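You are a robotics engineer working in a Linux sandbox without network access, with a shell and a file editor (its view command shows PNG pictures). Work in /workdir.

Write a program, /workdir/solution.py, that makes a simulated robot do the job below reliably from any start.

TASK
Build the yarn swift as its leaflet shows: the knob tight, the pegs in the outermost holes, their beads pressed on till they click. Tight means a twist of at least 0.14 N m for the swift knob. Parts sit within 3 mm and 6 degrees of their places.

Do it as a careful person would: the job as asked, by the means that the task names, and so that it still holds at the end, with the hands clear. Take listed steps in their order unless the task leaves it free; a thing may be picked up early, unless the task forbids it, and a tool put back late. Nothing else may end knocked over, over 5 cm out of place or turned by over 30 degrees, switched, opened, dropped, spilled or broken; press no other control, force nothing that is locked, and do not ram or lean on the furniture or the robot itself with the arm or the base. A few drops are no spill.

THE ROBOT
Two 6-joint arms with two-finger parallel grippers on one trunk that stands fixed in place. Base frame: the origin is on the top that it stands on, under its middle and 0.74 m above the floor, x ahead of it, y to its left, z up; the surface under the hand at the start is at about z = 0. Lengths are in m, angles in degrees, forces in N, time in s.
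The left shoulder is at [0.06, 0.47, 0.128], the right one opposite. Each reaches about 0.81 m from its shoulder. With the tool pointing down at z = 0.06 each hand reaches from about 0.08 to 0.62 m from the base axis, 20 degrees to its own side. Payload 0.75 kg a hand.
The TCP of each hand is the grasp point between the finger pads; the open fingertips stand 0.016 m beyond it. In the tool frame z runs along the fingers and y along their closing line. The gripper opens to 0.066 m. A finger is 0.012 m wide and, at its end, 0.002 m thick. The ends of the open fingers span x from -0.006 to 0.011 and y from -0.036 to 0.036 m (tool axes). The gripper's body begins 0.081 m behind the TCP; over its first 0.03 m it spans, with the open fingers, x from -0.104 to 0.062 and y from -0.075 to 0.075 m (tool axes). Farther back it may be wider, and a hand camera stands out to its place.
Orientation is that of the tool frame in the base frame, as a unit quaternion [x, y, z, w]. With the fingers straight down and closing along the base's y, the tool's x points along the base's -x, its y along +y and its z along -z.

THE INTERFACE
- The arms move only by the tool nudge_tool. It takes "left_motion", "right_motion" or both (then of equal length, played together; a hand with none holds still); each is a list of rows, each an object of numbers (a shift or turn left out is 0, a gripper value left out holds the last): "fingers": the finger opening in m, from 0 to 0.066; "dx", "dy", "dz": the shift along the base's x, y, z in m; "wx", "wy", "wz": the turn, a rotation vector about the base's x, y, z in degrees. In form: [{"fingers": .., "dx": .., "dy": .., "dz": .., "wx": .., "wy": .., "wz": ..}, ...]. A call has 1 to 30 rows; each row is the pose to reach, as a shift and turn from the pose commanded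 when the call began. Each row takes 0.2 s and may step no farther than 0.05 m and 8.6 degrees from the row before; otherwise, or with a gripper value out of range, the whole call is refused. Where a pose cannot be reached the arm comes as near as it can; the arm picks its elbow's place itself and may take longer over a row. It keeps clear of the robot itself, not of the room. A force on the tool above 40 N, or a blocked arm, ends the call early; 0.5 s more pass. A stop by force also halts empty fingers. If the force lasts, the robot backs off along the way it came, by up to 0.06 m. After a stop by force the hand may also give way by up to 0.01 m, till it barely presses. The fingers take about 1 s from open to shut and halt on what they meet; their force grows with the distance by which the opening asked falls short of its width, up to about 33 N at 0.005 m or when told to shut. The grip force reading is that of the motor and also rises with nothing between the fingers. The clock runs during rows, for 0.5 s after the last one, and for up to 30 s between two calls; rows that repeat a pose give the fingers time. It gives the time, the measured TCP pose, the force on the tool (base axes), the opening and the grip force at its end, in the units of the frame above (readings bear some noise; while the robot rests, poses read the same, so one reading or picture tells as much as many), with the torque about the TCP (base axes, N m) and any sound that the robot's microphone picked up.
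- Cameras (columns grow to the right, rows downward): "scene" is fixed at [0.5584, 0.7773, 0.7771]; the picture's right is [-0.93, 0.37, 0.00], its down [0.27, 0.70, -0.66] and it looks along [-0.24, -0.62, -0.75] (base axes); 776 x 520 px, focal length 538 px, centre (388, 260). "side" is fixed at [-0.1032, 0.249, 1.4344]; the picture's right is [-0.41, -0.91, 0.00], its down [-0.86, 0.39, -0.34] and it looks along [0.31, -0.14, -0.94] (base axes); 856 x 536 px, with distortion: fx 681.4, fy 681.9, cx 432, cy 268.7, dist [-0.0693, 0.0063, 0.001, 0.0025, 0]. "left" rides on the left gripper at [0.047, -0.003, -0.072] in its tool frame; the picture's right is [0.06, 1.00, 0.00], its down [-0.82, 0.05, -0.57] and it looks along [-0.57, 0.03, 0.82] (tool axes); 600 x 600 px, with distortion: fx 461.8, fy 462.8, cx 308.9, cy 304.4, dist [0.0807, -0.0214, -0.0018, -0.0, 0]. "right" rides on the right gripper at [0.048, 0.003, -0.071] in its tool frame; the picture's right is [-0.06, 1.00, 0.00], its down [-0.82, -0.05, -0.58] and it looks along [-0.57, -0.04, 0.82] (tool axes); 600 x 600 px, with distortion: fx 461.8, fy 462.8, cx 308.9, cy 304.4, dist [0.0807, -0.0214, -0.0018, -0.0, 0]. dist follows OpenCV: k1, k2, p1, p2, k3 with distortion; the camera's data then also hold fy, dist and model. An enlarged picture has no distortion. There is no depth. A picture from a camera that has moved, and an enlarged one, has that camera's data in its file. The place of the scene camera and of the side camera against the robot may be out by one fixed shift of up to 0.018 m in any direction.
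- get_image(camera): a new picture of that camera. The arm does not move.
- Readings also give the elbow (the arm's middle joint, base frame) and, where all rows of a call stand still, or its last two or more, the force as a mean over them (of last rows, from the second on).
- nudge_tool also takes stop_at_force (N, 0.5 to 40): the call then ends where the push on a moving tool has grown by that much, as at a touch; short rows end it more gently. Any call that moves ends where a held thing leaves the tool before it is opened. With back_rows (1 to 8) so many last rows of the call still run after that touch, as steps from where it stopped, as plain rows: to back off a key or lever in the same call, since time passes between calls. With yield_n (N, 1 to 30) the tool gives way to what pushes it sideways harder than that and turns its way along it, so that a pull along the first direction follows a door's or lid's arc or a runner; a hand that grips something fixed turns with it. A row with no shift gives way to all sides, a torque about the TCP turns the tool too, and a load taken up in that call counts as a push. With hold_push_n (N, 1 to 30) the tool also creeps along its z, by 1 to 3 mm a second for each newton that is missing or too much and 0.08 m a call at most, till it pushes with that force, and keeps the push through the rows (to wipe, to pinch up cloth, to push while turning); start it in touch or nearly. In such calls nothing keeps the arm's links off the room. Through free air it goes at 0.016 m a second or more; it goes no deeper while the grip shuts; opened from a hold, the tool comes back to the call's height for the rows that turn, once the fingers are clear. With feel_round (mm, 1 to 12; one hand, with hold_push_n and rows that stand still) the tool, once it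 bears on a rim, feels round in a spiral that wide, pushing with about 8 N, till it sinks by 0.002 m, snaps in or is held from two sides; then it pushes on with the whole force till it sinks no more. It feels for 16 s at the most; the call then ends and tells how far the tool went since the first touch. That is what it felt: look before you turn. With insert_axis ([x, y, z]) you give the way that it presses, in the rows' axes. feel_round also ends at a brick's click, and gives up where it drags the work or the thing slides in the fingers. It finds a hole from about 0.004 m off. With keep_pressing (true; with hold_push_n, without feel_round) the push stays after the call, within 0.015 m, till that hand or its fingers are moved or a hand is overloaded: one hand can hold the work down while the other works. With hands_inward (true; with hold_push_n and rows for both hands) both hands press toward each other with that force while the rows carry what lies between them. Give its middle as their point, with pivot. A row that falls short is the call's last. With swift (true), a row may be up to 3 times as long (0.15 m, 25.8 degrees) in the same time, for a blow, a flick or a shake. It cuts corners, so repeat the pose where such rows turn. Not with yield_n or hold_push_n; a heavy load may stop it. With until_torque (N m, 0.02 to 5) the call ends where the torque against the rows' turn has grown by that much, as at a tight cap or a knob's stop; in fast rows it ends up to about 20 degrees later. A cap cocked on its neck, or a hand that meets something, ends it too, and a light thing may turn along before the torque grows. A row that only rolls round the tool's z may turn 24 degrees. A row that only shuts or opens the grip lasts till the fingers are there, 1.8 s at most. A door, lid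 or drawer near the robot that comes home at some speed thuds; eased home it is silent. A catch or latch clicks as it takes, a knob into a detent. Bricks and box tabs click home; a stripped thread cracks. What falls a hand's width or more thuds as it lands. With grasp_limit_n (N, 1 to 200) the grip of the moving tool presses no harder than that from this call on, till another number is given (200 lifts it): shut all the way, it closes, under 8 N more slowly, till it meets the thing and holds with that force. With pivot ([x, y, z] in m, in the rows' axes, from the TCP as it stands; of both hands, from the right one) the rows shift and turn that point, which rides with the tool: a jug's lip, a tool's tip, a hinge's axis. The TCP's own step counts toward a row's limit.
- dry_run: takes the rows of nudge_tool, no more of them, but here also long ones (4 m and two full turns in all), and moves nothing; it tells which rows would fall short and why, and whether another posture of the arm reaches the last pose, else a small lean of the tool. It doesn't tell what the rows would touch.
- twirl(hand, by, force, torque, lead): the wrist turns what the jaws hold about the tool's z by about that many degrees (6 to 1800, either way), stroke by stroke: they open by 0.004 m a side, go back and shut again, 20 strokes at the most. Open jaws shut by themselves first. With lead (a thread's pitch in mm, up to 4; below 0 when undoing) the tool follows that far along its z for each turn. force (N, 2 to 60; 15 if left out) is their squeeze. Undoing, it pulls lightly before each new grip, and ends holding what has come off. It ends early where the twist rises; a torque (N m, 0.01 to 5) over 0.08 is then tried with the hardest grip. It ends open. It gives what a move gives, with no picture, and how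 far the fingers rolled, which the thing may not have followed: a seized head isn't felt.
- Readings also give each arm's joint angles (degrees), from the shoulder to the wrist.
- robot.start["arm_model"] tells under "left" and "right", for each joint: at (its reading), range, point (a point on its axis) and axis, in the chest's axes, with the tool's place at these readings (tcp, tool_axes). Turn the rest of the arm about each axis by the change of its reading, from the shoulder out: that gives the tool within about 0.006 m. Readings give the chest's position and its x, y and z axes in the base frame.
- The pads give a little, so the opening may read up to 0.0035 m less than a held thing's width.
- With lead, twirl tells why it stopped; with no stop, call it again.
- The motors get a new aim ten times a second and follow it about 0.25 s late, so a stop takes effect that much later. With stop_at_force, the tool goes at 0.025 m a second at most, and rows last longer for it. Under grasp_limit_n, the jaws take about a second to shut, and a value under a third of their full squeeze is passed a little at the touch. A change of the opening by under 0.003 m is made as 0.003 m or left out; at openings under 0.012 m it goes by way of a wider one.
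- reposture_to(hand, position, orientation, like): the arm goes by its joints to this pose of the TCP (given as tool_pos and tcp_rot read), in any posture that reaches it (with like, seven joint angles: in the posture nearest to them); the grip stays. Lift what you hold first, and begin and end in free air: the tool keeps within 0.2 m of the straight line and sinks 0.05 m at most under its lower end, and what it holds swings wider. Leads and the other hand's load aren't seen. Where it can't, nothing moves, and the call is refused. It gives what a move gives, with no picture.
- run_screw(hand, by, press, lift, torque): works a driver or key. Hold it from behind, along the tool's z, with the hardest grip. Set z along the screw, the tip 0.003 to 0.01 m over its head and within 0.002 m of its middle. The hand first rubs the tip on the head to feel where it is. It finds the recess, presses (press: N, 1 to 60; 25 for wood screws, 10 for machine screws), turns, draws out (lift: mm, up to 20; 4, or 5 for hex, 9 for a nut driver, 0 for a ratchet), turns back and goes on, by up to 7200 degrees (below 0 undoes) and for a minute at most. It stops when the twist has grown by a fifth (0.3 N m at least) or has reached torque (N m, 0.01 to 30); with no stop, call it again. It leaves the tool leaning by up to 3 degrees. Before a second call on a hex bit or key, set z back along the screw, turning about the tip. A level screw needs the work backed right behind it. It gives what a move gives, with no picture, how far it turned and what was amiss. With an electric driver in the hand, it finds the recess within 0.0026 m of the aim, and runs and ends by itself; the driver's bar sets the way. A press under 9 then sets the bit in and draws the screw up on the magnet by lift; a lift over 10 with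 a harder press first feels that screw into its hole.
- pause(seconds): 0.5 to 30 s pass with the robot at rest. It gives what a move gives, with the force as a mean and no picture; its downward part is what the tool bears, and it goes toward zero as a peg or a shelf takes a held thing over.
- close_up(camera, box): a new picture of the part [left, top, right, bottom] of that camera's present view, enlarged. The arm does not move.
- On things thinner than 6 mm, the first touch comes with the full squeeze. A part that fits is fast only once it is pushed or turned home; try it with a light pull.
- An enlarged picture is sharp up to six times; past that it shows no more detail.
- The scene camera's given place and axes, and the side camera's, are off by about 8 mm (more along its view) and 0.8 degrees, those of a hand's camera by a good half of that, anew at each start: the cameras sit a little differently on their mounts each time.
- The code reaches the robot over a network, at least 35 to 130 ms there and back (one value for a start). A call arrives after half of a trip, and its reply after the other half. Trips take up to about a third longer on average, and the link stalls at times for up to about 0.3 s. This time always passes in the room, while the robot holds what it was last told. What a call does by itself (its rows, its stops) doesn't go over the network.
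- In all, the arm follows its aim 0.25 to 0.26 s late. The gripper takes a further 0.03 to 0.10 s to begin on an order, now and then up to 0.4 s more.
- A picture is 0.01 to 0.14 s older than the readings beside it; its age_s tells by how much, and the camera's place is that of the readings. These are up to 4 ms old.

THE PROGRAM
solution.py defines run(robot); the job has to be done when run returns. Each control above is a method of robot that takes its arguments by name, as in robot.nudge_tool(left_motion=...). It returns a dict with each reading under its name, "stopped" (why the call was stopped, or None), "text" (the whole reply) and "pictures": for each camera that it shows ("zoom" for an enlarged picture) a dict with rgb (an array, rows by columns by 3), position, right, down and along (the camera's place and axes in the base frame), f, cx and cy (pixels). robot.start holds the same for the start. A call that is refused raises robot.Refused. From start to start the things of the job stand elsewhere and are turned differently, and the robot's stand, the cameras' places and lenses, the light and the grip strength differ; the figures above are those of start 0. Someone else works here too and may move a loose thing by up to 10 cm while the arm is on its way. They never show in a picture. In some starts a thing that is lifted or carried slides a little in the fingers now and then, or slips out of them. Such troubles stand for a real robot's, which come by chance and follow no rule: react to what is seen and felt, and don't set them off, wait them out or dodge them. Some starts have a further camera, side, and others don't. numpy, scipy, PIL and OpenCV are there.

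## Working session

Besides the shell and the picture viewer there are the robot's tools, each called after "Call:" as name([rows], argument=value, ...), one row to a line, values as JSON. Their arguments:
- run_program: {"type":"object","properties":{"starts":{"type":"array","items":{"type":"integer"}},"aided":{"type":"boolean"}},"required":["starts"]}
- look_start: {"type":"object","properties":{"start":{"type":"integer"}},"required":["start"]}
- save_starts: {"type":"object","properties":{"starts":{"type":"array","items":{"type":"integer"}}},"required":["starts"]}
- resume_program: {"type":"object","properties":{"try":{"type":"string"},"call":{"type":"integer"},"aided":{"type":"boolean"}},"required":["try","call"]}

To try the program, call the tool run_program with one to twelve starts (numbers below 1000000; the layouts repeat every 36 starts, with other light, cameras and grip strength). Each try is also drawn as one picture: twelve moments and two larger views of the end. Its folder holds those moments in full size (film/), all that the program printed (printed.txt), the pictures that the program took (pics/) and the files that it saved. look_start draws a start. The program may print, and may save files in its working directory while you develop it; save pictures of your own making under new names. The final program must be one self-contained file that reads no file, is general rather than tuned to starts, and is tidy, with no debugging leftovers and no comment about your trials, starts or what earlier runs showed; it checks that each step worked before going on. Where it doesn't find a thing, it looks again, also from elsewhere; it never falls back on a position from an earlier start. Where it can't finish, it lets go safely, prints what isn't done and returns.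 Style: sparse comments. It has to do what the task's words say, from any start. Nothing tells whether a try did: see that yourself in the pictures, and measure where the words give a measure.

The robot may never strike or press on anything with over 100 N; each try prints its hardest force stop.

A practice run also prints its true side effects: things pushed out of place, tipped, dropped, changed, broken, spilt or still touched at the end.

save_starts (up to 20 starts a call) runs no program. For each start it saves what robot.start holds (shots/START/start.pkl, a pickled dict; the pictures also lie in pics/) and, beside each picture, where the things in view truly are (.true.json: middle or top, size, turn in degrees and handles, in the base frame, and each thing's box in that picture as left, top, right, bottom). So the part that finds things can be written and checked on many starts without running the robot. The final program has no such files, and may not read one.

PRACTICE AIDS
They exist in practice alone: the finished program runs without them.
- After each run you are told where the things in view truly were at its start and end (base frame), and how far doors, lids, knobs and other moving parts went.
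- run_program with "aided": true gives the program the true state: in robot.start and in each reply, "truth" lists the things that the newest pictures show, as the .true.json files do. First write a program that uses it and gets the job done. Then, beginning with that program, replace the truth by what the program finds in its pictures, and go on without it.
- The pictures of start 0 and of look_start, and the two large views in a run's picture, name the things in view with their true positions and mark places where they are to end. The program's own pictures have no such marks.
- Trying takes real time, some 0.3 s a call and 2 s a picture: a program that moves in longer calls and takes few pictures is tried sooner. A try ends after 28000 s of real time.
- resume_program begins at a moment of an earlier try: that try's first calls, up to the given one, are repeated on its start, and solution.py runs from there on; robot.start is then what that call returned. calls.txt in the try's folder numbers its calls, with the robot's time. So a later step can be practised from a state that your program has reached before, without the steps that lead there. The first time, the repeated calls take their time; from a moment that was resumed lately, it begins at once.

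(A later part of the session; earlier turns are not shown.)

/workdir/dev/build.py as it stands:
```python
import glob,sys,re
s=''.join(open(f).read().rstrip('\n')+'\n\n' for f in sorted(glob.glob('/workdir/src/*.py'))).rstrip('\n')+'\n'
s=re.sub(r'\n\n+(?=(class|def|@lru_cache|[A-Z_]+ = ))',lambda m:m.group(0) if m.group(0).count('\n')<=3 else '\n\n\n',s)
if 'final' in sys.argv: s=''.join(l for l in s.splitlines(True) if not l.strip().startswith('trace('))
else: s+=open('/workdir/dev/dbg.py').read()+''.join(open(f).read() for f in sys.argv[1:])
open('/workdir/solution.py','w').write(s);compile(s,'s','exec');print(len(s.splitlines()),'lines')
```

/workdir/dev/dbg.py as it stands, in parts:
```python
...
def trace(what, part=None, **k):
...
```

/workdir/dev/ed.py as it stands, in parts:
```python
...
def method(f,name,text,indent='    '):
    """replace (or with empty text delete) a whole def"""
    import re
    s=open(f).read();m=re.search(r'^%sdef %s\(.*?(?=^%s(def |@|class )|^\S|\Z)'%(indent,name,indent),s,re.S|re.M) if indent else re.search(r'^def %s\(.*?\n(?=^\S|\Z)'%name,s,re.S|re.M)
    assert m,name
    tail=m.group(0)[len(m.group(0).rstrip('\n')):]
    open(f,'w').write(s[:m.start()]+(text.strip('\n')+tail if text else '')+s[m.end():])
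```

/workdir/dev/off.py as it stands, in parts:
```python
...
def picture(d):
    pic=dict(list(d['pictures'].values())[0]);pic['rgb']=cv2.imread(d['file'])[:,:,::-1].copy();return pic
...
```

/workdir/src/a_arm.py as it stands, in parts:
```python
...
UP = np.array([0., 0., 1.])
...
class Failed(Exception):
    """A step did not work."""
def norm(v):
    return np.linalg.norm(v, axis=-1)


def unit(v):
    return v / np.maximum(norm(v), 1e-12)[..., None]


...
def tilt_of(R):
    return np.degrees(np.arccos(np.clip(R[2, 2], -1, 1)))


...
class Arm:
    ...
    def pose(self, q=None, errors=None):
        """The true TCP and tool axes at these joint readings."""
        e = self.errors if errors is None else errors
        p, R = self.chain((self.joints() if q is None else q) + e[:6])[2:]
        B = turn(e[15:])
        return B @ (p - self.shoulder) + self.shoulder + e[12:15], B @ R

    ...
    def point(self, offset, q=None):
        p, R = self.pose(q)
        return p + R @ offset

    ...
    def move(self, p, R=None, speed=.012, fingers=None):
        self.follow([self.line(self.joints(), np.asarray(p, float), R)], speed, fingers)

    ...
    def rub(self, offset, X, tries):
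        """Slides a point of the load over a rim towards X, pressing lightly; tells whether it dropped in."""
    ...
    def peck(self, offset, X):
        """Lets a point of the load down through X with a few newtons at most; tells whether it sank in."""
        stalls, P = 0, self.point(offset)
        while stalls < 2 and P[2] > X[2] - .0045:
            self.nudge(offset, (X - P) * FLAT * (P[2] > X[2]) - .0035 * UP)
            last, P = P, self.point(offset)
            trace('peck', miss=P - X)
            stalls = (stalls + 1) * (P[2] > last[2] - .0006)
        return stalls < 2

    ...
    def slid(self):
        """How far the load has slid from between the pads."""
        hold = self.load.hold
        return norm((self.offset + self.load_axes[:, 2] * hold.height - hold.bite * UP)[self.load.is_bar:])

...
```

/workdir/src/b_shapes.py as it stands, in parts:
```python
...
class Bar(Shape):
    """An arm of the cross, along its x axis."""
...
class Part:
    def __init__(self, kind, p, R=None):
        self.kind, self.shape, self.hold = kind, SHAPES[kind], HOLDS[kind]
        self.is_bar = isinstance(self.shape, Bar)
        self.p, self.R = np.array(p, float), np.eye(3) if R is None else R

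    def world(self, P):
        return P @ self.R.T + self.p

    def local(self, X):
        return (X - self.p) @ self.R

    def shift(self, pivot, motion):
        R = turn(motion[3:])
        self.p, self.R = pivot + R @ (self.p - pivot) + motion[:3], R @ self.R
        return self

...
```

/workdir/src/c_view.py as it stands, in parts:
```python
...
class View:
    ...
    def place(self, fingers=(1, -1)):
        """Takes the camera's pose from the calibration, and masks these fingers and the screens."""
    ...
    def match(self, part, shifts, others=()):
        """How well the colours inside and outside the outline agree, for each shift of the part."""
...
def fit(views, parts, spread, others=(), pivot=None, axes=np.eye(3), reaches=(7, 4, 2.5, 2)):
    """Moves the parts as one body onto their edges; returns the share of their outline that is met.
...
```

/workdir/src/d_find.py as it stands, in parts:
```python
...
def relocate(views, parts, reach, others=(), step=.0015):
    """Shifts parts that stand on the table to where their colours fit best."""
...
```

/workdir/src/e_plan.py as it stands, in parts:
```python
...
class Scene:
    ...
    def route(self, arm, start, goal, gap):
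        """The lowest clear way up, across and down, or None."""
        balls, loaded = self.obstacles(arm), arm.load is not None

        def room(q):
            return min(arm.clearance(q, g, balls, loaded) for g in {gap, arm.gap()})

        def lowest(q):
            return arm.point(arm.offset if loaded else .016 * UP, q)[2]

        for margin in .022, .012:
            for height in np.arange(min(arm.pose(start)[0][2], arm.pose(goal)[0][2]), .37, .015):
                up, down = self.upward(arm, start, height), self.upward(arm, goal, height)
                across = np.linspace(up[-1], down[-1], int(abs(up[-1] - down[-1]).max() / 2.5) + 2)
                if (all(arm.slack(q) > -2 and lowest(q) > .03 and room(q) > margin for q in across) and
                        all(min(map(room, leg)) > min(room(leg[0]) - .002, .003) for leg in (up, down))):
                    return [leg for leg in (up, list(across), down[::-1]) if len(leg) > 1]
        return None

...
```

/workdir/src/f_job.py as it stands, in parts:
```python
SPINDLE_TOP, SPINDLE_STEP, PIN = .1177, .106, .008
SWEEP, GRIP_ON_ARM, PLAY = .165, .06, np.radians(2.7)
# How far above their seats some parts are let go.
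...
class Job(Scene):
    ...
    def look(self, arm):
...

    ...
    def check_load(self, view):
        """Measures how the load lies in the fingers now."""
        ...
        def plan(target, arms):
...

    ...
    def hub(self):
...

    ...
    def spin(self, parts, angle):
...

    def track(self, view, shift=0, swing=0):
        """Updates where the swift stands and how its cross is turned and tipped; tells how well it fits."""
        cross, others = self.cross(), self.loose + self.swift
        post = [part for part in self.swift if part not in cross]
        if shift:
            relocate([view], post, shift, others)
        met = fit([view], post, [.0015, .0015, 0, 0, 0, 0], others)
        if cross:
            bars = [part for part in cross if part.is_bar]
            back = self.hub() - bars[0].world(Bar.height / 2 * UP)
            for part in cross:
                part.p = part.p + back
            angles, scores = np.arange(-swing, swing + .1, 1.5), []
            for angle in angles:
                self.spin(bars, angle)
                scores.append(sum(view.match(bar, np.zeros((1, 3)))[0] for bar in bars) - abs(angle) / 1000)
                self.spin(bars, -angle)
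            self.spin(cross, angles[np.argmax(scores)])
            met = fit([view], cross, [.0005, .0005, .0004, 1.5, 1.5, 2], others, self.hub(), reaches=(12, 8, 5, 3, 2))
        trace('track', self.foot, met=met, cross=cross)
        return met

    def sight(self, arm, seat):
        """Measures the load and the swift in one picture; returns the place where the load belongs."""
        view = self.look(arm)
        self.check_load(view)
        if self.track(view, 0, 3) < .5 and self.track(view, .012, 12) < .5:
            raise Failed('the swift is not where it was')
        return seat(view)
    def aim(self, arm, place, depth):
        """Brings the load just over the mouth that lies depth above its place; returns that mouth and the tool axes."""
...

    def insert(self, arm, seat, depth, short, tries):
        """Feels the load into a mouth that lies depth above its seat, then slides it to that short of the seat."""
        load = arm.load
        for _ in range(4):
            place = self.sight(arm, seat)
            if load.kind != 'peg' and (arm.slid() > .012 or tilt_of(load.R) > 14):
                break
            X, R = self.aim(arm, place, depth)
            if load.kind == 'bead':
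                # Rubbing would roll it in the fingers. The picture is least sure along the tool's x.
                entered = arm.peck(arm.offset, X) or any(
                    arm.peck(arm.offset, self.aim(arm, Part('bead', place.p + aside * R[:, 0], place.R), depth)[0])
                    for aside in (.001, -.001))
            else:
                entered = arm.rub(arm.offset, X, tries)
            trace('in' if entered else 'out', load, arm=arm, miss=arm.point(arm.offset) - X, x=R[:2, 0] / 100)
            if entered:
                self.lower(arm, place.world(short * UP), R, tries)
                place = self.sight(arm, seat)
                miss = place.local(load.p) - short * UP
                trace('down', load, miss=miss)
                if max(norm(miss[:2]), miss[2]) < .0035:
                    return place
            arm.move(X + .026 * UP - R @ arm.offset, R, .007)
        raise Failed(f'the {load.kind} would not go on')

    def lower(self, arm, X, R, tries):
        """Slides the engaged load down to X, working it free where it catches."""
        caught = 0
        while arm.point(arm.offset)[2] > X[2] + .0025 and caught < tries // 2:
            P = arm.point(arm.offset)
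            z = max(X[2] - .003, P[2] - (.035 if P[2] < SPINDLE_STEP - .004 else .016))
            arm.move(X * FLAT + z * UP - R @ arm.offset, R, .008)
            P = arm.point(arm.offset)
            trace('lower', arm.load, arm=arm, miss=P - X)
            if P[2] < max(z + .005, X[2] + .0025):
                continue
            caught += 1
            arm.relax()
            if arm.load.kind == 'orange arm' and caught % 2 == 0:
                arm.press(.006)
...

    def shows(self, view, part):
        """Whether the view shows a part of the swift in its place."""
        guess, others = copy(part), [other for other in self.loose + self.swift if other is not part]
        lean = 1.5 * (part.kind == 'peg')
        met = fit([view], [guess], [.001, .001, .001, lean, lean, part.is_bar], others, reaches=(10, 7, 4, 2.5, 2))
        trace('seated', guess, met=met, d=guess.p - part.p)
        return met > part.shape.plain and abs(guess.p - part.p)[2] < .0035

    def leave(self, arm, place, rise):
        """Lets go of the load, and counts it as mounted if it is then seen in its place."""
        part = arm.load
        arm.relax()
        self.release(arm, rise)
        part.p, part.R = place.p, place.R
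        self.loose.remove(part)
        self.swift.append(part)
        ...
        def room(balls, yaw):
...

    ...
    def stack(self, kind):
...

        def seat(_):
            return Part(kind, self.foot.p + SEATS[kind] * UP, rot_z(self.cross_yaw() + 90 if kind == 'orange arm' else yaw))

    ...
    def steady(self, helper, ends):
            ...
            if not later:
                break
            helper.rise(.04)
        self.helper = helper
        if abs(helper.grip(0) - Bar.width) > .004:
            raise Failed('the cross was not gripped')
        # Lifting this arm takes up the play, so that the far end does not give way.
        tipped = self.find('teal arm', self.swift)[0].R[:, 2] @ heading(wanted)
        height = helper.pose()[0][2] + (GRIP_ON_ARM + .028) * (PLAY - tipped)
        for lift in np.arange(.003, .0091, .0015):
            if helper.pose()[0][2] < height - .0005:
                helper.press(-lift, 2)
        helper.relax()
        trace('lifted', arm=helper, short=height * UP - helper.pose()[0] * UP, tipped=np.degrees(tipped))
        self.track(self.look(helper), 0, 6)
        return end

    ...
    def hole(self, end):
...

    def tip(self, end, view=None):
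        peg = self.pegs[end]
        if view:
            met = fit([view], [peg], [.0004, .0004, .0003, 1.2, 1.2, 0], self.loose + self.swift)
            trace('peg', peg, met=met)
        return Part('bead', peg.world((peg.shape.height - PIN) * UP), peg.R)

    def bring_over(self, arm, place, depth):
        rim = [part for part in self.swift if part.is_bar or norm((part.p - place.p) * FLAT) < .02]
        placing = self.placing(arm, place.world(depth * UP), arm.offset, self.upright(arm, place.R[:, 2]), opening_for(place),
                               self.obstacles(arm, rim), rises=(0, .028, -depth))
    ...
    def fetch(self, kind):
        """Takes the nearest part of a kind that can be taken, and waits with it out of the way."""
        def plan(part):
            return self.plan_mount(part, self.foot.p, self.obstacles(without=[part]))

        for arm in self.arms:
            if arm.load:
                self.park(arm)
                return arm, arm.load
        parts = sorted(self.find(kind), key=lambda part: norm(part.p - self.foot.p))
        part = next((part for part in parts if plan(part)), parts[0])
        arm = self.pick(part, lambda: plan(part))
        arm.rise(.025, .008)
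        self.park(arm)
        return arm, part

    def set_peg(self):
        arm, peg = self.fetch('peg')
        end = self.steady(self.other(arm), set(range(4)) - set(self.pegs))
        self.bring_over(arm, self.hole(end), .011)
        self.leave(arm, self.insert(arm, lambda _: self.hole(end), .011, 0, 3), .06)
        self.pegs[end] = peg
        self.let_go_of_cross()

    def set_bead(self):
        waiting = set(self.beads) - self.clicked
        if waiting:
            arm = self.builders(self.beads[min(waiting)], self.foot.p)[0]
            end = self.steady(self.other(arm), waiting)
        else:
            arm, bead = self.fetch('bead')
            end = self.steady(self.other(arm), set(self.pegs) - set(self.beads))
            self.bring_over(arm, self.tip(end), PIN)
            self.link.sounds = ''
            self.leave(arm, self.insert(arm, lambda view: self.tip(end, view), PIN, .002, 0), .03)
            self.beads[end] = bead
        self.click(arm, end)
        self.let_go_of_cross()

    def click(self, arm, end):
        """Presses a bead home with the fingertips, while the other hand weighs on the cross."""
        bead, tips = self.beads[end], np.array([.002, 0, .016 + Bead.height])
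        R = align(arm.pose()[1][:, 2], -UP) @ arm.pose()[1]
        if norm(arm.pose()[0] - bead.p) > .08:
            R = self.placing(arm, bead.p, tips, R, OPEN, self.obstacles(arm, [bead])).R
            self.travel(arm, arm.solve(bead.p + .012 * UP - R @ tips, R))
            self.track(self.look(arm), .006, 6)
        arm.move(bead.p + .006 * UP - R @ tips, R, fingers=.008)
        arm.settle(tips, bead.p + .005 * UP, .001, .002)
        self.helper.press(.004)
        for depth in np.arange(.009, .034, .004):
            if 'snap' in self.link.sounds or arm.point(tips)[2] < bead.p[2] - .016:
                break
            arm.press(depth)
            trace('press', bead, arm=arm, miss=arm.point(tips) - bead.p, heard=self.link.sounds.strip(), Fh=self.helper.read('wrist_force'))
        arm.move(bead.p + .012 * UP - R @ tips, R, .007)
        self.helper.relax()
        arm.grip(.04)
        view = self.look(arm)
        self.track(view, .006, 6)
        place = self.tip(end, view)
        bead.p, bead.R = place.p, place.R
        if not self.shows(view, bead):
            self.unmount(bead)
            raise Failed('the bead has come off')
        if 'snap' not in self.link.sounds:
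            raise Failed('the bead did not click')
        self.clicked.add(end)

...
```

```bash
cd /workdir; cat > /tmp/e.py <<'E'
import sys; sys.path.insert(0,'dev'); from ed import *
sub(A,"            stalls = (stalls + 1) * (P[2] > last[2] - .0006)\n","            stalls += P[2] > last[2] - .0012\n")
sub(B,"        self.p, self.R = np.array(p, float), np.eye(3) if R is None else R\n","        self.p, self.R = np.array(p, float), np.eye(3) if R is None else R\n        self.tries = 0\n")
sub(E,"        for margin in .022, .012:\n","        for margin, graze in (.022, .002), (.012, .002), (.004, .008):\n")
sub(E,"min(room(leg[0]) - .002, .003)","min(room(leg[0]) - graze, .003)")
method(F,'track','''
    def track(self, view, shift=0, swing=0):
        """Updates where the swift stands and how its cross is turned and tipped; tells how well it fits."""
        cross, others = self.cross(), self.loose + self.swift
        post = [part for part in self.swift if part not in cross]
        if shift:
            relocate([view], post, shift, others)
        met = fit([view], post, [.0015, .0015, 0, 0, 0, 0], others)
        if cross:
            bars, was = [part for part in cross if part.is_bar], copy(cross[0])
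            back = self.hub() - was.world(Bar.height / 2 * UP)
            for bar in bars:
                bar.p = bar.p + back
            angles, scores = np.arange(-swing, swing + .1, 1.5), []
            for angle in angles:
                self.spin(bars, angle)
                scores.append(sum(view.match(bar, np.zeros((1, 3)))[0] for bar in bars) - abs(angle) / 1000)
                self.spin(bars, -angle)
            self.spin(bars, angles[np.argmax(scores)])
            met = fit([view], bars, [.0005, .0005, .0004, 1.5, 1.5, 2], others, self.hub(), reaches=(12, 8, 5, 3, 2))
            excess = unit(np.cross(bars[0].R[:, 2], UP)) * max(tilt_of(bars[0].R) - PLAY - .5, 0)
            for bar in bars:
                bar.shift(self.hub(), np.r_[0, 0, 0, excess])
            for part in cross[len(bars):]:
                part.p, part.R = bars[0].world(was.local(part.p)), bars[0].R @ was.R.T @ part.R
        trace('track', self.foot, met=met, cross=cross)
        return met
''')
sub(F,"SWEEP, GRIP_ON_ARM, PLAY = .165, .06, np.radians(2.7)","SWEEP, GRIP_ON_ARM, PLAY = .165, .06, 2.7")
sub(F,"(PLAY - tipped)","(np.radians(PLAY) - tipped)")
method(F,'sight','''
    def sight(self, arm):
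        """Measures the load and the swift in one picture."""
        view = self.look(arm)
        self.check_load(view)
        if self.track(view, 0, 3) < .5 and self.track(view, .012, 12) < .5:
            raise Failed('the swift is not where it was')
        return view
''')
method(F,'insert','''
    def insert(self, arm, seat, depth, short, tries):
        """Feels the load into a mouth that lies depth above its seat, then slides it to that short of the seat."""
        load = arm.load
        for _ in range(4):
            self.sight(arm)
            if load.kind != 'peg' and (arm.slid() > .012 or tilt_of(load.R) > 14):
                break
            X, R = self.aim(arm, seat(), depth)
            entered = arm.rub(arm.offset, X, tries)
            trace('in' if entered else 'out', load, arm=arm, miss=arm.point(arm.offset) - X, x=R[:2, 0] / 100)
            if entered:
                self.lower(arm, seat().world(short * UP), R, tries)
                self.sight(arm)
                miss = seat().local(load.p) - short * UP
                trace('down', load, miss=miss)
                if max(norm(miss[:2]), miss[2]) < .0035:
                    return seat()
            arm.move(X + .026 * UP - R @ arm.offset, R, .007)
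        raise Failed(f'the {load.kind} would not go on')

    def perch(self, arm, end):
        """Lets a bead down over its pin, without the rubbing that would roll it in the fingers."""
        for _ in range(4):
            tip = self.tip(end, self.sight(arm))
            if arm.slid() > .012:
                break
            # The picture is least sure along the tool's x.
            for aside in 0, .001, -.001:
                X, R = self.aim(arm, Part('bead', tip.p + aside * arm.pose()[1][:, 0], tip.R), PIN)
                entered = arm.peck(arm.offset, X)
                trace('in' if entered else 'out', arm.load, arm=arm, miss=arm.point(arm.offset) - X, x=R[:2, 0] / 100)
                if entered:
                    self.lower(arm, tip.world(.002 * UP), R, 0)
                    self.check_load(self.look(arm))
                    trace('down', arm.load, miss=tip.local(arm.load.p))
                    if tip.local(arm.load.p)[2] < .005:
                        return tip
                    break
            arm.move(X + .026 * UP - R @ arm.offset, R, .007)
        raise Failed('the bead would not go on')
''')
sub(F,"        def seat(_):","        def seat():")
sub(F,"self.insert(arm, lambda _: self.hole(end), .011, 0, 3)","self.insert(arm, lambda: self.hole(end), .011, 0, 3)")
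sub(F,"self.leave(arm, self.insert(arm, lambda view: self.tip(end, view), PIN, .002, 0), .03)","self.leave(arm, self.perch(arm, end), .03)")
method(F,'tip','''
    def tip(self, end, view=None):
        """The place of a bead on that peg, which leans as the view shows."""
        peg = copy(self.pegs[end])
        if view:
            others = [part for part in self.loose + self.swift if part is not self.pegs[end]]
            met = fit([view], [peg], [.0004, .0004, .0006, 1.5, 1.5, 0], others, reaches=(14, 10, 7, 4, 2.5, 2))
            trace('peg', peg, met=met)
        return Part('bead', peg.world((peg.shape.height - PIN) * UP), peg.R)
''')
method(F,'shows','''
    def shows(self, view, part):
        """Whether the view shows a part of the swift in its place; a bead may lean aside with its peg."""
        guess, others = copy(part), [other for other in self.loose + self.swift if other is not part]
        lean, is_bead = 1.5 * (part.kind == 'peg'), part.kind == 'bead'
        if is_bead:
            relocate([view], [guess], .008, others, .001)
        met = fit([view], [guess], [.001, .001, .001, lean, lean, part.is_bar], others, reaches=(10, 7, 4, 2.5, 2))
        trace('seated', guess, met=met, d=guess.p - part.p)
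        if met < part.shape.plain or abs(guess.p - part.p)[2] > (.007 if is_bead else .0035):
            return False
        if is_bead:
            part.p = guess.p + (guess.p - view.p) * (part.p - guess.p)[2] / (guess.p - view.p)[2]
        return True
''')
sub(F,"        place = self.tip(end, view)\n        bead.p, bead.R = place.p, place.R\n","        bead.p = self.tip(end).p\n")
sub(F,"key=lambda part: norm(part.p - self.foot.p))\n        part = next((part for part in parts if plan(part)), parts[0])\n","key=lambda part: (part.tries, norm(part.p - self.foot.p)))\n        part = next((part for part in parts if plan(part)), parts[0])\n        part.tries += 1\n")
E
python3 /tmp/e.py; python3 dev/build.py
```

```text
1955 lines
```

Call:
run_program(starts=[0,4,5,6,8,9,12,13,14,16,17,18], aided=true)

```text
start 0: the program ran to its end; ended at 428 s after 300 calls; force stops 0; side effects: swift knob is still touched; picture: runs/035_start0/film.png
truly, at the start (base frame, m): swift foot middle [0.279, 0.108, 0.059], turned -100.0 degrees; turned column middle [0.441, 0.106, 0.025], turned 169.0 degrees; bearing ring middle [0.083, -0.176, 0.005], turned 120.0 degrees; brass collar middle [0.462, -0.024, 0.005], turned -145.0 degrees; teal swift arm middle [0.406, 0.277, 0.008], turned -6.0 degrees; orange swift arm middle [0.36, 0.425, 0.008], turned 157.0 degrees; swift peg middle [0.39, -0.084, 0.054], turned -95.0 degrees; swift peg middle [0.385, -0.133, 0.054], turned -95.0 degrees; swift peg middle [0.381, -0.183, 0.054], turned -95.0 degrees; swift peg middle [0.377, -0.233, 0.054], turned -95.0 degrees; swift knob middle [0.155, -0.369, 0.01], turned -49.0 degrees; peg bead middle [0.496, -0.256, 0.012], turned -15.0 degrees; peg bead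 middle [0.196, -0.298, 0.012], turned -23.0 degrees; peg bead middle [0.181, -0.071, 0.012], turned -147.0 degrees; peg bead middle [0.128, -0.08, 0.012], turned 24.0 degrees; peg holder middle [0.383, -0.158, 0.01], turned -95.0 degrees
truly, at the end (base frame, m): swift foot middle [0.237, 0.015, 0.059], turned -129.0 degrees; turned column middle [0.237, 0.016, 0.047], turned 140.0 degrees; bearing ring middle [0.237, 0.015, 0.077], turned 120.0 degrees; brass collar middle [0.237, 0.015, 0.102], turned -145.0 degrees; teal swift arm middle [0.236, 0.016, 0.089], turned -65.0 degrees; orange swift arm middle [0.237, 0.015, 0.089], turned 25.0 degrees; swift peg middle [0.39, -0.084, 0.054], turned -95.0 degrees; swift peg middle [0.385, -0.133, 0.054], turned -95.0 degrees; swift peg middle [0.381, -0.183, 0.054], turned -95.0 degrees; swift peg middle [0.377, -0.233, 0.054], turned -95.0 degrees; swift knob middle [0.13, -0.343, 0.01], turned -48.0 degrees; peg bead middle [0.496, -0.256, 0.012], turned -15.0 degrees; peg bead middle [0.196, -0.298, 0.012], turned -23.0 degrees; peg bead middle [0.258, -0.221, 0.012], turned -146.0 degrees; peg bead middle [0.177, -0.201, 0.012], turned 84.0 degrees; peg holder middle [0.383, -0.158, 0.01], turned -95.0 degrees
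run run build attempt attempt stack pick <run_path>.Failed: the knob was not gripped
cpu 37 s, 300 calls, 6 mounted ['202 the knob was not gripped', '222 the knob was not gripped', '242 the knob was not gripped', '262 the knob was not gripped', '282 the knob was not gripped', '300 the knob was not gripped']

start 4: the program ran to its end; ended at 940 s after 659 calls; force stops 0; side effects: none; picture: runs/035_start4/film.png
truly, at the start (base frame, m): swift foot middle [0.28, 0.065, 0.059], turned -57.0 degrees; turned column middle [0.415, 0.091, 0.025], turned 169.0 degrees; bearing ring middle [0.242, -0.077, 0.005], turned 45.0 degrees; brass collar middle [0.363, -0.319, 0.005], turned -57.0 degrees; teal swift arm middle [0.431, 0.447, 0.008], turned -13.0 degrees; orange swift arm middle [0.317, 0.29, 0.008], turned -5.0 degrees; swift peg middle [0.43, -0.088, 0.054], turned -90.0 degrees; swift peg middle [0.43, -0.138, 0.054], turned -90.0 degrees; swift peg middle [0.43, -0.188, 0.054], turned -90.0 degrees; swift peg middle [0.431, -0.238, 0.054], turned -90.0 degrees; swift knob middle [0.112, -0.246, 0.01], turned 151.0 degrees; peg bead middle [0.171, -0.115, 0.012], turned -12.0 degrees; peg bead middle [0.325, -0.198, 0.012], turned 122.0 degrees; peg bead middle [0.214, -0.161, 0.012], turned -14.0 degrees; peg bead middle [0.222, -0.31, 0.012], turned 40.0 degrees; peg holder middle [0.43, -0.163, 0.01], turned -90.0 degrees
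truly, at the end (base frame, m): swift foot middle [0.275, 0.005, 0.059], turned -86.0 degrees; turned column middle [0.275, 0.005, 0.047], turned 128.0 degrees; bearing ring middle [0.275, 0.005, 0.077], turned -30.0 degrees; brass collar middle [0.275, 0.005, 0.102], turned 147.0 degrees; teal swift arm middle [0.275, 0.005, 0.089], turned 180.0 degrees; orange swift arm middle [0.275, 0.005, 0.089], turned 90.0 degrees; swift peg middle [0.276, 0.155, 0.131], turned 32.0 degrees; swift peg middle [0.125, 0.006, 0.131], turned 46.0 degrees; swift peg middle [0.274, -0.145, 0.131], turned -128.0 degrees; swift peg middle [0.425, 0.004, 0.131], turned -58.0 degrees; swift knob middle [0.275, 0.005, 0.117], turned -76.0 degrees; peg bead middle [0.125, 0.006, 0.179], turned -130.0 degrees; peg bead middle [0.425, 0.004, 0.179], turned -113.0 degrees; peg bead middle [0.276, 0.155, 0.179], turned 142.0 degrees; peg bead middle [0.274, -0.145, 0.179], turned 64.0 degrees; yellow round brick middle [0.216, 0.603, 0.012], turned -86.0 degrees
cpu 58 s, 659 calls, 15 mounted []

start 5: the program ran to its end; ended at 1745 s after 1391 calls; force stops 0; side effects: swift arm up is still touched; swift bead0 is still touched; picture: runs/035_start5/film.png
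truly, at the start (base frame, m): swift foot middle [0.345, 0.1, 0.059], turned -43.0 degrees; turned column middle [0.294, -0.071, 0.025], turned 42.0 degrees; bearing ring middle [0.156, -0.165, 0.005], turned 65.0 degrees; brass collar middle [0.342, -0.222, 0.005], turned 171.0 degrees; teal swift arm middle [0.35, 0.22, 0.008], turned 0.0 degrees; orange swift arm middle [0.286, 0.391, 0.008], turned -168.0 degrees; swift peg middle [0.406, -0.119, 0.054], turned -87.0 degrees; swift peg middle [0.409, -0.169, 0.054], turned -87.0 degrees; swift peg middle [0.411, -0.219, 0.054], turned -87.0 degrees; swift peg middle [0.414, -0.269, 0.054], turned -87.0 degrees; swift knob middle [0.176, -0.261, 0.01], turned 101.0 degrees; peg bead middle [0.183, 0.058, 0.012], turned 53.0 degrees; peg bead middle [0.337, -0.152, 0.012], turned -126.0 degrees; peg bead middle [0.387, -0.408, 0.012], turned -126.0 degrees; peg bead middle [0.358, -0.048, 0.012], turned 135.0 degrees; peg holder middle [0.41, -0.194, 0.01], turned -87.0 degrees
truly, at the end (base frame, m): swift foot middle [0.277, -0.006, 0.059], turned -53.0 degrees; turned column middle [0.277, -0.007, 0.047], turned 72.0 degrees; bearing ring middle [0.277, -0.007, 0.077], turned -10.0 degrees; brass collar middle [0.277, -0.006, 0.102], turned 164.0 degrees; teal swift arm middle [0.277, -0.006, 0.089], turned 0.0 degrees; orange swift arm middle [0.277, -0.006, 0.09], turned 90.0 degrees; swift peg middle [0.276, -0.155, 0.137], turned -129.0 degrees; swift peg middle [0.427, -0.004, 0.13], turned -43.0 degrees; swift peg middle [0.277, 0.145, 0.125], turned 79.0 degrees; swift peg middle [0.172, 0.377, 0.01], turned 22.0 degrees; swift knob middle [0.277, -0.006, 0.117], turned -91.0 degrees; peg bead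 middle [0.28, 0.147, 0.202], turned -53.0 degrees; peg bead middle [0.276, -0.153, 0.186], turned -82.0 degrees; peg bead middle [0.428, -0.004, 0.178], turned 3.0 degrees; peg bead middle [0.188, 0.331, 0.013], turned -161.0 degrees; peg holder middle [0.407, -0.195, 0.01], turned -86.0 degrees
run run build attempt attempt set_bead perch <run_path>.Failed: the bead would not go on
cpu 90 s, 1391 calls, 14 mounted ['216 the right arm was stopped: stopped in row 5 ', '556 the bead did not click', '595 the bead has come off', '869 the bead would not go on', '992 the bead would not go on', '1114 the bead would not go on', '1229 the bead would not go on', '1282 the bead is not in its place']

start 6: the program ran to its end; ended at 982 s after 679 calls; force stops 0; side effects: none; picture: runs/035_start6/film.png
truly, at the start (base frame, m): swift foot middle [0.295, -0.03, 0.059], turned -90.0 degrees; turned column middle [0.449, 0.081, 0.025], turned -58.0 degrees; bearing ring middle [0.284, -0.153, 0.005], turned 0.0 degrees; brass collar middle [0.165, 0.026, 0.005], turned -119.0 degrees; teal swift arm middle [0.423, 0.181, 0.008], turned -6.0 degrees; orange swift arm middle [0.298, 0.318, 0.008], turned -175.0 degrees; swift peg middle [0.351, -0.222, 0.054], turned -104.0 degrees; swift peg middle [0.338, -0.27, 0.054], turned -104.0 degrees; swift peg middle [0.326, -0.319, 0.054], turned -104.0 degrees; swift peg middle [0.314, -0.367, 0.054], turned -104.0 degrees; swift knob middle [0.395, -0.046, 0.01], turned 71.0 degrees; peg bead middle [0.234, 0.087, 0.012], turned 54.0 degrees; peg bead middle [0.483, -0.025, 0.012], turned -145.0 degrees; peg bead middle [0.102, -0.223, 0.012], turned 126.0 degrees; peg bead middle [0.398, -0.468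, 0.012], turned -161.0 degrees; white two-by-two brick middle [0.416, 0.455, 0.012], turned 87.0 degrees
truly, at the end (base frame, m): swift foot middle [0.277, 0.0, 0.059], turned -85.0 degrees; turned column middle [0.277, 0.0, 0.047], turned -90.0 degrees; bearing ring middle [0.276, 0.0, 0.077], turned -134.0 degrees; brass collar middle [0.276, 0.0, 0.102], turned 10.0 degrees; teal swift arm middle [0.277, 0.0, 0.089], turned 90.0 degrees; orange swift arm middle [0.277, 0.0, 0.089], turned 180.0 degrees; swift peg middle [0.277, 0.15, 0.131], turned 45.0 degrees; swift peg middle [0.126, 0.001, 0.131], turned 127.0 degrees; swift peg middle [0.277, -0.15, 0.131], turned -121.0 degrees; swift peg middle [0.427, -0.001, 0.131], turned 13.0 degrees; swift knob middle [0.277, 0.0, 0.117], turned -105.0 degrees; peg bead middle [0.126, 0.001, 0.179], turned 162.0 degrees; peg bead middle [0.277, 0.15, 0.179], turned 55.0 degrees; peg bead middle [0.427, -0.001, 0.179], turned -164.0 degrees; peg bead middle [0.277, -0.15, 0.179], turned -105.0 degrees; yellow round brick middle [0.216, 0.503, 0.012], turned -86.0 degrees
cpu 59 s, 679 calls, 15 mounted []

start 8: the program ran to its end; ended at 913 s after 650 calls; force stops 0; side effects: none; picture: runs/035_start8/film.png
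truly, at the start (base frame, m): swift foot middle [0.327, -0.065, 0.059], turned -89.0 degrees; turned column middle [0.449, 0.004, 0.025], turned 143.0 degrees; bearing ring middle [0.231, -0.374, 0.005], turned -33.0 degrees; brass collar middle [0.282, -0.275, 0.005], turned -171.0 degrees; teal swift arm middle [0.245, 0.124, 0.008], turned -173.0 degrees; orange swift arm middle [0.238, 0.332, 0.008], turned -166.0 degrees; swift peg middle [0.386, -0.182, 0.054], turned -74.0 degrees; swift peg middle [0.4, -0.23, 0.054], turned -74.0 degrees; swift peg middle [0.413, -0.278, 0.054], turned -74.0 degrees; swift peg middle [0.427, -0.326, 0.054], turned -74.0 degrees; swift knob middle [0.31, -0.377, 0.01], turned -12.0 degrees; peg bead middle [0.373, 0.038, 0.012], turned 123.0 degrees; peg bead middle [0.084, -0.136, 0.012], turned -149.0 degrees; peg bead middle [0.189, 0.055, 0.012], turned -92.0 degrees; peg bead middle [0.206, -0.22, 0.012], turned 45.0 degrees; black two-by-two sloped brick middle [0.348, 0.491, 0.012], turned 89.0 degrees
truly, at the end (base frame, m): swift foot middle [0.283, -0.012, 0.059], turned -89.0 degrees; turned column middle [0.283, -0.012, 0.047], turned 111.0 degrees; bearing ring middle [0.283, -0.012, 0.077], turned -43.0 degrees; brass collar middle [0.283, -0.012, 0.102], turned -172.0 degrees; teal swift arm middle [0.283, -0.012, 0.089], turned 180.0 degrees; orange swift arm middle [0.283, -0.012, 0.089], turned 90.0 degrees; swift peg middle [0.433, -0.013, 0.131], turned -45.0 degrees; swift peg middle [0.284, 0.138, 0.131], turned 44.0 degrees; swift peg middle [0.133, -0.011, 0.131], turned 52.0 degrees; swift peg middle [0.282, -0.162, 0.131], turned -47.0 degrees; swift knob middle [0.283, -0.012, 0.117],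 turned -166.0 degrees; peg bead middle [0.284, 0.138, 0.179], turned 127.0 degrees; peg bead middle [0.433, -0.013, 0.179], turned -36.0 degrees; peg bead middle [0.133, -0.011, 0.179], turned 17.0 degrees; peg bead middle [0.282, -0.162, 0.179], turned 101.0 degrees; yellow round brick middle [0.216, 0.503, 0.012], turned -86.0 degrees
cpu 56 s, 650 calls, 15 mounted []

start 9: the program ran to its end; ended at 955 s after 679 calls; force stops 0; side effects: none; picture: runs/035_start9/film.png
truly, at the start (base frame, m): swift foot middle [0.299, 0.041, 0.059], turned -90.0 degrees; turned column middle [0.056, -0.277, 0.025], turned -41.0 degrees; bearing ring middle [0.105, -0.027, 0.005], turned -81.0 degrees; brass collar middle [0.493, -0.245, 0.005], turned 102.0 degrees; teal swift arm middle [0.275, 0.26, 0.008], turned 167.0 degrees; orange swift arm middle [0.359, 0.433, 0.008], turned 160.0 degrees; swift peg middle [0.376, -0.071, 0.054], turned -82.0 degrees; swift peg middle [0.383, -0.121, 0.054], turned -82.0 degrees; swift peg middle [0.391, -0.17, 0.054], turned -82.0 degrees; swift peg middle [0.398, -0.22, 0.054], turned -82.0 degrees; swift knob middle [0.35, -0.355, 0.01], turned -2.0 degrees; peg bead middle [0.274, -0.231, 0.012], turned 23.0 degrees; peg bead middle [0.298, 0.161, 0.012], turned 135.0 degrees; peg bead middle [0.164, 0.045, 0.012], turned -4.0 degrees; peg bead middle [0.373, 0.151, 0.012], turned 31.0 degrees; peg holder middle [0.387, -0.145, 0.01], turned -82.0 degrees
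truly, at the end (base frame, m): swift foot middle [0.239, 0.011, 0.059], turned -110.0 degrees; turned column middle [0.239, 0.012, 0.047], turned -66.0 degrees; bearing ring middle [0.239, 0.011, 0.077], turned -133.0 degrees; teal swift arm middle [0.239, 0.011, 0.089], turned 0.0 degrees; orange swift arm middle [0.24, 0.011, 0.089], turned 90.0 degrees; swift peg middle [0.239, -0.139, 0.131], turned -135.0 degrees; swift peg middle [0.389, 0.011, 0.131], turned -44.0 degrees; swift peg middle [0.24, 0.161, 0.13], turned 44.0 degrees; swift peg middle [0.089, 0.011, 0.131], turned -164.0 degrees; swift knob middle [0.239, 0.011, 0.117], turned 173.0 degrees; peg bead middle [0.089, 0.011, 0.179], turned -88.0 degrees; peg bead middle [0.239, -0.139, 0.179], turned -54.0 degrees; peg bead middle [0.389, 0.011, 0.179], turned -108.0 degrees; peg bead middle [0.24, 0.161, 0.179], turned 17.0 degrees; yellow round brick middle [0.216, 0.603, 0.012], turned -86.0 degrees; black two-by-two sloped brick middle [0.348, 0.591, 0.012], turned 89.0 degrees
cpu 58 s, 679 calls, 15 mounted []

start 12: the program ran to its end; ended at 879 s after 632 calls; force stops 0; side effects: none; picture: runs/035_start12/film.png
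truly, at the start (base frame, m): swift foot middle [0.325, 0.065, 0.059], turned -101.0 degrees; turned column middle [0.19, 0.205, 0.025], turned -30.0 degrees; bearing ring middle [0.224, -0.051, 0.005], turned 171.0 degrees; brass collar middle [0.276, -0.197, 0.005], turned 73.0 degrees; teal swift arm middle [0.498, 0.274, 0.008], turned -19.0 degrees; orange swift arm middle [0.354, 0.44, 0.008], turned -8.0 degrees; swift peg middle [0.373, -0.103, 0.054], turned -72.0 degrees; swift peg middle [0.389, -0.15, 0.054], turned -72.0 degrees; swift peg middle [0.404, -0.198, 0.054], turned -72.0 degrees; swift peg middle [0.42, -0.245, 0.054], turned -72.0 degrees; swift knob middle [0.217, -0.3, 0.01], turned 36.0 degrees; peg bead middle [0.168, 0.083, 0.012], turned 119.0 degrees; peg bead middle [0.46, 0.142, 0.012], turned -174.0 degrees; peg bead middle [0.276, -0.262, 0.012], turned 86.0 degrees; peg bead middle [0.105, -0.267, 0.012], turned 25.0 degrees; peg holder middle [0.397, -0.174, 0.01], turned -72.0 degrees
truly, at the end (base frame, m): swift foot middle [0.234, -0.004, 0.059], turned -115.0 degrees; turned column middle [0.235, -0.004, 0.047], turned -46.0 degrees; bearing ring middle [0.234, -0.004, 0.077], turned 114.0 degrees; brass collar middle [0.234, -0.003, 0.102], turned -115.0 degrees; teal swift arm middle [0.234, -0.003, 0.089], turned 0.0 degrees; orange swift arm middle [0.234, -0.003, 0.089], turned 90.0 degrees; swift peg middle [0.234, 0.146, 0.131], turned 45.0 degrees; swift peg middle [0.084, -0.003, 0.131], turned 138.0 degrees; swift peg middle [0.234, -0.153, 0.131], turned -125.0 degrees; swift peg middle [0.385, -0.004, 0.131], turned 26.0 degrees; swift knob middle [0.234, -0.004, 0.117], turned -158.0 degrees; peg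 bead middle [0.084, -0.003, 0.179], turned -131.0 degrees; peg bead middle [0.234, 0.146, 0.179], turned -167.0 degrees; peg bead middle [0.385, -0.004, 0.179], turned 171.0 degrees; peg bead middle [0.234, -0.153, 0.179], turned -17.0 degrees; yellow round brick middle [0.216, 0.603, 0.012], turned -86.0 degrees
cpu 55 s, 632 calls, 15 mounted []

start 13: the program ran to its end; ended at 429 s after 306 calls; force stops 0; side effects: none; picture: runs/035_start13/film.png
truly, at the start (base frame, m): swift foot middle [0.274, -0.023, 0.059], turned -89.0 degrees; turned column middle [0.089, -0.245, 0.025], turned -19.0 degrees; bearing ring middle [0.391, 0.038, 0.005], turned -66.0 degrees; brass collar middle [0.273, -0.123, 0.005], turned -90.0 degrees; teal swift arm middle [0.213, 0.168, 0.008], turned 26.0 degrees; orange swift arm middle [0.3, 0.297, 0.008], turned -178.0 degrees; swift peg middle [0.417, -0.189, 0.054], turned -130.0 degrees; swift peg middle [0.385, -0.227, 0.054], turned -130.0 degrees; swift peg middle [0.353, -0.266, 0.054], turned -130.0 degrees; swift peg middle [0.321, -0.304, 0.054], turned -130.0 degrees; swift knob middle [0.401, -0.469, 0.01], turned 2.0 degrees; peg bead middle [0.201, -0.343, 0.012], turned -175.0 degrees; peg bead middle [0.143, -0.161, 0.012], turned 60.0 degrees; peg bead middle [0.214, -0.194, 0.012], turned -119.0 degrees; peg bead middle [0.55, -0.348, 0.012], turned 122.0 degrees; white two-by-two brick middle [0.416, 0.455, 0.012], turned 87.0 degrees
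truly, at the end (base frame, m): swift foot middle [0.268, -0.003, 0.059], turned -94.0 degrees; turned column middle [0.442, -0.403, 0.019], turned -96.0 degrees; bearing ring middle [0.391, 0.038, 0.005], turned -66.0 degrees; brass collar middle [0.175, -0.264, 0.005], turned -121.0 degrees; teal swift arm middle [0.213, 0.168, 0.008], turned 26.0 degrees; orange swift arm middle [0.3, 0.297, 0.008], turned -178.0 degrees; swift peg middle [0.417, -0.189, 0.054], turned -130.0 degrees; swift peg middle [0.385, -0.227, 0.054], turned -130.0 degrees; swift peg middle [0.353, -0.266, 0.054], turned -130.0 degrees; swift peg middle [0.321, -0.304, 0.054], turned -130.0 degrees; swift knob middle [0.401, -0.469, 0.01], turned 2.0 degrees; peg bead middle [0.201, -0.343, 0.012], turned -175.0 degrees; peg bead middle [0.115, -0.164, 0.012], turned 60.0 degrees; peg bead middle [0.255, -0.242, 0.012], turned -73.0 degrees; peg bead middle [0.55, -0.348, 0.012], turned 122.0 degrees; white two-by-two brick middle [0.416, 0.455, 0.012], turned 87.0 degrees
run run build attempt attempt stack pick search <run_path>.Failed: the column was not found
cpu 46 s, 306 calls, 1 mounted ['126 the swift is not where it was', '153 the right arm was stopped: stopped in row 6 ', '192 the column was not found', '230 the column was not found', '268 the column was not found', '306 the column was not found']

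start 14: the program ran to its end; ended at 945 s after 635 calls; force stops 0; side effects: none; picture: runs/035_start14/film.png
truly, at the start (base frame, m): swift foot middle [0.379, 0.124, 0.059], turned 76.0 degrees; turned column middle [0.194, 0.056, 0.025], turned 0.0 degrees; bearing ring middle [0.282, -0.275, 0.005], turned 92.0 degrees; brass collar middle [0.464, -0.173, 0.005], turned 130.0 degrees; teal swift arm middle [0.299, 0.279, 0.008], turned -7.0 degrees; orange swift arm middle [0.509, 0.37, 0.008], turned 171.0 degrees; swift peg middle [0.388, -0.033, 0.054], turned -98.0 degrees; swift peg middle [0.381, -0.083, 0.054], turned -98.0 degrees; swift peg middle [0.374, -0.132, 0.054], turned -98.0 degrees; swift peg middle [0.367, -0.182, 0.054], turned -98.0 degrees; swift knob middle [0.464, -0.09, 0.01], turned -11.0 degrees; peg bead middle [0.461, -0.299, 0.012], turned 96.0 degrees; peg bead middle [0.255, 0.035, 0.012], turned 58.0 degrees; peg bead middle [0.273, -0.209, 0.012], turned 119.0 degrees; peg bead middle [0.28, -0.34, 0.012], turned 137.0 degrees; peg holder middle [0.378, -0.107, 0.01], turned -98.0 degrees
truly, at the end (base frame, m): swift foot middle [0.222, 0.022, 0.059], turned 78.0 degrees; turned column middle [0.222, 0.022, 0.047], turned -43.0 degrees; bearing ring middle [0.222, 0.022, 0.077], turned -32.0 degrees; brass collar middle [0.222, 0.022, 0.102], turned -61.0 degrees; teal swift arm middle [0.222, 0.022, 0.089], turned 90.0 degrees; orange swift arm middle [0.222, 0.022, 0.089], turned 180.0 degrees; swift peg middle [0.222, 0.172, 0.131], turned 46.0 degrees; swift peg middle [0.072, 0.022, 0.131], turned 135.0 degrees; swift peg middle [0.221, -0.128, 0.131], turned -131.0 degrees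; swift peg middle [0.372, 0.022, 0.131], turned -20.0 degrees; swift knob middle [0.222, 0.022, 0.117], turned -161.0 degrees; peg bead middle [0.221, -0.128, 0.179], turned 135.0 degrees; peg bead middle [0.372, 0.022, 0.179], turned 95.0 degrees; peg bead middle [0.222, 0.172, 0.179], turned -80.0 degrees; peg bead middle [0.072, 0.022, 0.179], turned 73.0 degrees; yellow round brick middle [0.216, 0.603, 0.012], turned -86.0 degrees
cpu 57 s, 635 calls, 15 mounted []

start 16: the program ran to its end; ended at 976 s after 662 calls; force stops 0; side effects: none; picture: runs/035_start16/film.png
truly, at the start (base frame, m): swift foot middle [0.194, 0.03, 0.059], turned 50.0 degrees; turned column middle [0.341, 0.023, 0.025], turned -12.0 degrees; bearing ring middle [0.263, -0.33, 0.005], turned -62.0 degrees; brass collar middle [0.235, -0.214, 0.005], turned -156.0 degrees; teal swift arm middle [0.296, 0.179, 0.008], turned 0.0 degrees; orange swift arm middle [0.261, 0.295, 0.008], turned 8.0 degrees; swift peg middle [0.412, -0.17, 0.054], turned -91.0 degrees; swift peg middle [0.412, -0.22, 0.054], turned -91.0 degrees; swift peg middle [0.411, -0.27, 0.054], turned -91.0 degrees; swift peg middle [0.41, -0.32, 0.054], turned -91.0 degrees; swift knob middle [0.409, -0.009, 0.01], turned 4.0 degrees; peg bead middle [0.466, -0.077, 0.012], turned -69.0 degrees; peg bead middle [0.324, -0.25, 0.012], turned -93.0 degrees; peg bead middle [0.188, -0.388, 0.012], turned -51.0 degrees; peg bead middle [0.253, -0.157, 0.012], turned 56.0 degrees; black two-by-two sloped brick middle [0.348, 0.491, 0.012], turned 89.0 degrees
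truly, at the end (base frame, m): swift foot middle [0.251, 0.003, 0.059], turned 51.0 degrees; turned column middle [0.251, 0.003, 0.047], turned 41.0 degrees; bearing ring middle [0.251, 0.003, 0.077], turned -124.0 degrees; brass collar middle [0.251, 0.003, 0.102], turned -34.0 degrees; teal swift arm middle [0.252, 0.003, 0.089], turned 90.0 degrees; orange swift arm middle [0.252, 0.003, 0.089], turned 0.0 degrees; swift peg middle [0.251, 0.153, 0.131], turned 45.0 degrees; swift peg middle [0.101, 0.003, 0.131], turned 43.0 degrees; swift peg middle [0.252, -0.147, 0.131], turned -136.0 degrees; swift peg middle [0.402, 0.003, 0.131], turned 14.0 degrees; swift knob middle [0.251, 0.003, 0.117], turned -160.0 degrees; peg bead middle [0.402, 0.003, 0.179], turned -11.0 degrees; peg bead middle [0.251, 0.153, 0.179], turned 127.0 degrees; peg bead middle [0.252, -0.147, 0.179], turned -43.0 degrees; peg bead middle [0.101, 0.003, 0.179], turned 11.0 degrees; yellow round brick middle [0.216, 0.503, 0.012], turned -86.0 degrees
cpu 56 s, 662 calls, 15 mounted []

start 17: the program ran to its end; ended at 1063 s after 728 calls; force stops 0; side effects: none; picture: runs/035_start17/film.png
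truly, at the start (base frame, m): swift foot middle [0.262, 0.111, 0.059], turned -88.0 degrees; turned column middle [0.086, 0.014, 0.025], turned 137.0 degrees; bearing ring middle [0.178, -0.359, 0.005], turned 49.0 degrees; brass collar middle [0.209, -0.26, 0.005], turned 31.0 degrees; teal swift arm middle [0.248, 0.266, 0.008], turned 15.0 degrees; orange swift arm middle [0.289, 0.353, 0.008], turned 0.0 degrees; swift peg middle [0.338, -0.068, 0.054], turned -71.0 degrees; swift peg middle [0.353, -0.116, 0.054], turned -71.0 degrees; swift peg middle [0.369, -0.163, 0.054], turned -71.0 degrees; swift peg middle [0.385, -0.21, 0.054], turned -71.0 degrees; swift knob middle [0.106, -0.215, 0.01], turned -47.0 degrees; peg bead middle [0.381, 0.146, 0.012], turned 107.0 degrees; peg bead middle [0.206, -0.094, 0.012], turned 171.0 degrees; peg bead middle [0.368, 0.033, 0.012], turned -166.0 degrees; peg bead middle [0.21, -0.013, 0.012], turned 85.0 degrees; yarn swift leaflet middle [0.545, 0.062, 0.133], turned -93.0 degrees
truly, at the end (base frame, m): swift foot middle [0.212, 0.018, 0.059], turned -121.0 degrees; turned column middle [0.212, 0.018, 0.047], turned 171.0 degrees; bearing ring middle [0.212, 0.017, 0.077], turned 31.0 degrees; brass collar middle [0.212, 0.017, 0.102], turned 139.0 degrees; teal swift arm middle [0.212, 0.018, 0.089], turned -89.0 degrees; orange swift arm middle [0.212, 0.018, 0.089], turned 1.0 degrees; swift peg middle [0.363, 0.019, 0.131], turned -44.0 degrees; swift peg middle [0.211, 0.168, 0.131], turned 68.0 degrees; swift peg middle [0.062, 0.016, 0.131], turned 141.0 degrees; swift peg middle [0.214, -0.132, 0.131], turned -105.0 degrees; swift knob middle [0.212, 0.018, 0.117], turned 83.0 degrees; peg bead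 middle [0.062, 0.016, 0.179], turned -174.0 degrees; peg bead middle [0.214, -0.132, 0.179], turned 150.0 degrees; peg bead middle [0.211, 0.168, 0.179], turned 167.0 degrees; peg bead middle [0.363, 0.019, 0.179], turned -145.0 degrees; white two-by-two brick middle [0.366, 0.555, 0.012], turned 87.0 degrees
cpu 67 s, 728 calls, 15 mounted ['140 the swift is not where it was']

start 18: the program ran to its end; ended at 1031 s after 702 calls; force stops 0; side effects: none; picture: runs/035_start18/film.png
truly, at the start (base frame, m): swift foot middle [0.41, 0.042, 0.059], turned 85.0 degrees; turned column middle [0.048, -0.193, 0.025], turned -156.0 degrees; bearing ring middle [0.294, 0.041, 0.005], turned 167.0 degrees; brass collar middle [0.16, 0.002, 0.005], turned -52.0 degrees; teal swift arm middle [0.247, 0.208, 0.008], turned 13.0 degrees; orange swift arm middle [0.426, 0.426, 0.008], turned -30.0 degrees; swift peg middle [0.415, -0.071, 0.054], turned -86.0 degrees; swift peg middle [0.418, -0.121, 0.054], turned -86.0 degrees; swift peg middle [0.421, -0.171, 0.054], turned -86.0 degrees; swift peg middle [0.425, -0.22, 0.054], turned -86.0 degrees; swift knob middle [0.392, -0.3, 0.01], turned -176.0 degrees; peg bead middle [0.25, -0.12, 0.012], turned 173.0 degrees; peg bead middle [0.071, -0.283, 0.012], turned -102.0 degrees; peg bead middle [0.297, -0.283, 0.012], turned 120.0 degrees; peg bead middle [0.235, 0.1, 0.012], turned -158.0 degrees; peg holder middle [0.42, -0.146, 0.01], turned -86.0 degrees
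truly, at the end (base frame, m): swift foot middle [0.243, -0.007, 0.059], turned 130.0 degrees; turned column middle [0.243, -0.007, 0.047], turned -160.0 degrees; bearing ring middle [0.243, -0.007, 0.077], turned 65.0 degrees; brass collar middle [0.243, -0.007, 0.102], turned 103.0 degrees; teal swift arm middle [0.243, -0.007, 0.089], turned 178.0 degrees; orange swift arm middle [0.243, -0.007, 0.089], turned 89.0 degrees; swift peg middle [0.093, -0.003, 0.131], turned 133.0 degrees; swift peg middle [0.24, -0.157, 0.131], turned -135.0 degrees; swift peg middle [0.393, -0.011, 0.131], turned -47.0 degrees; swift peg middle [0.246, 0.143, 0.131], turned 103.0 degrees; swift knob middle [0.243, -0.007, 0.117], turned 6.0 degrees; peg bead middle [0.246, 0.143, 0.179], turned 28.0 degrees; peg bead middle [0.24, -0.157, 0.179], turned -137.0 degrees; peg bead middle [0.093, -0.003, 0.179], turned 73.0 degrees; peg bead middle [0.393, -0.011, 0.179], turned 106.0 degrees; yellow round brick middle [0.216, 0.603, 0.012], turned -86.0 degrees
cpu 64 s, 702 calls, 15 mounted ['182 the left arm was stopped: stopped in row 3 (']
```

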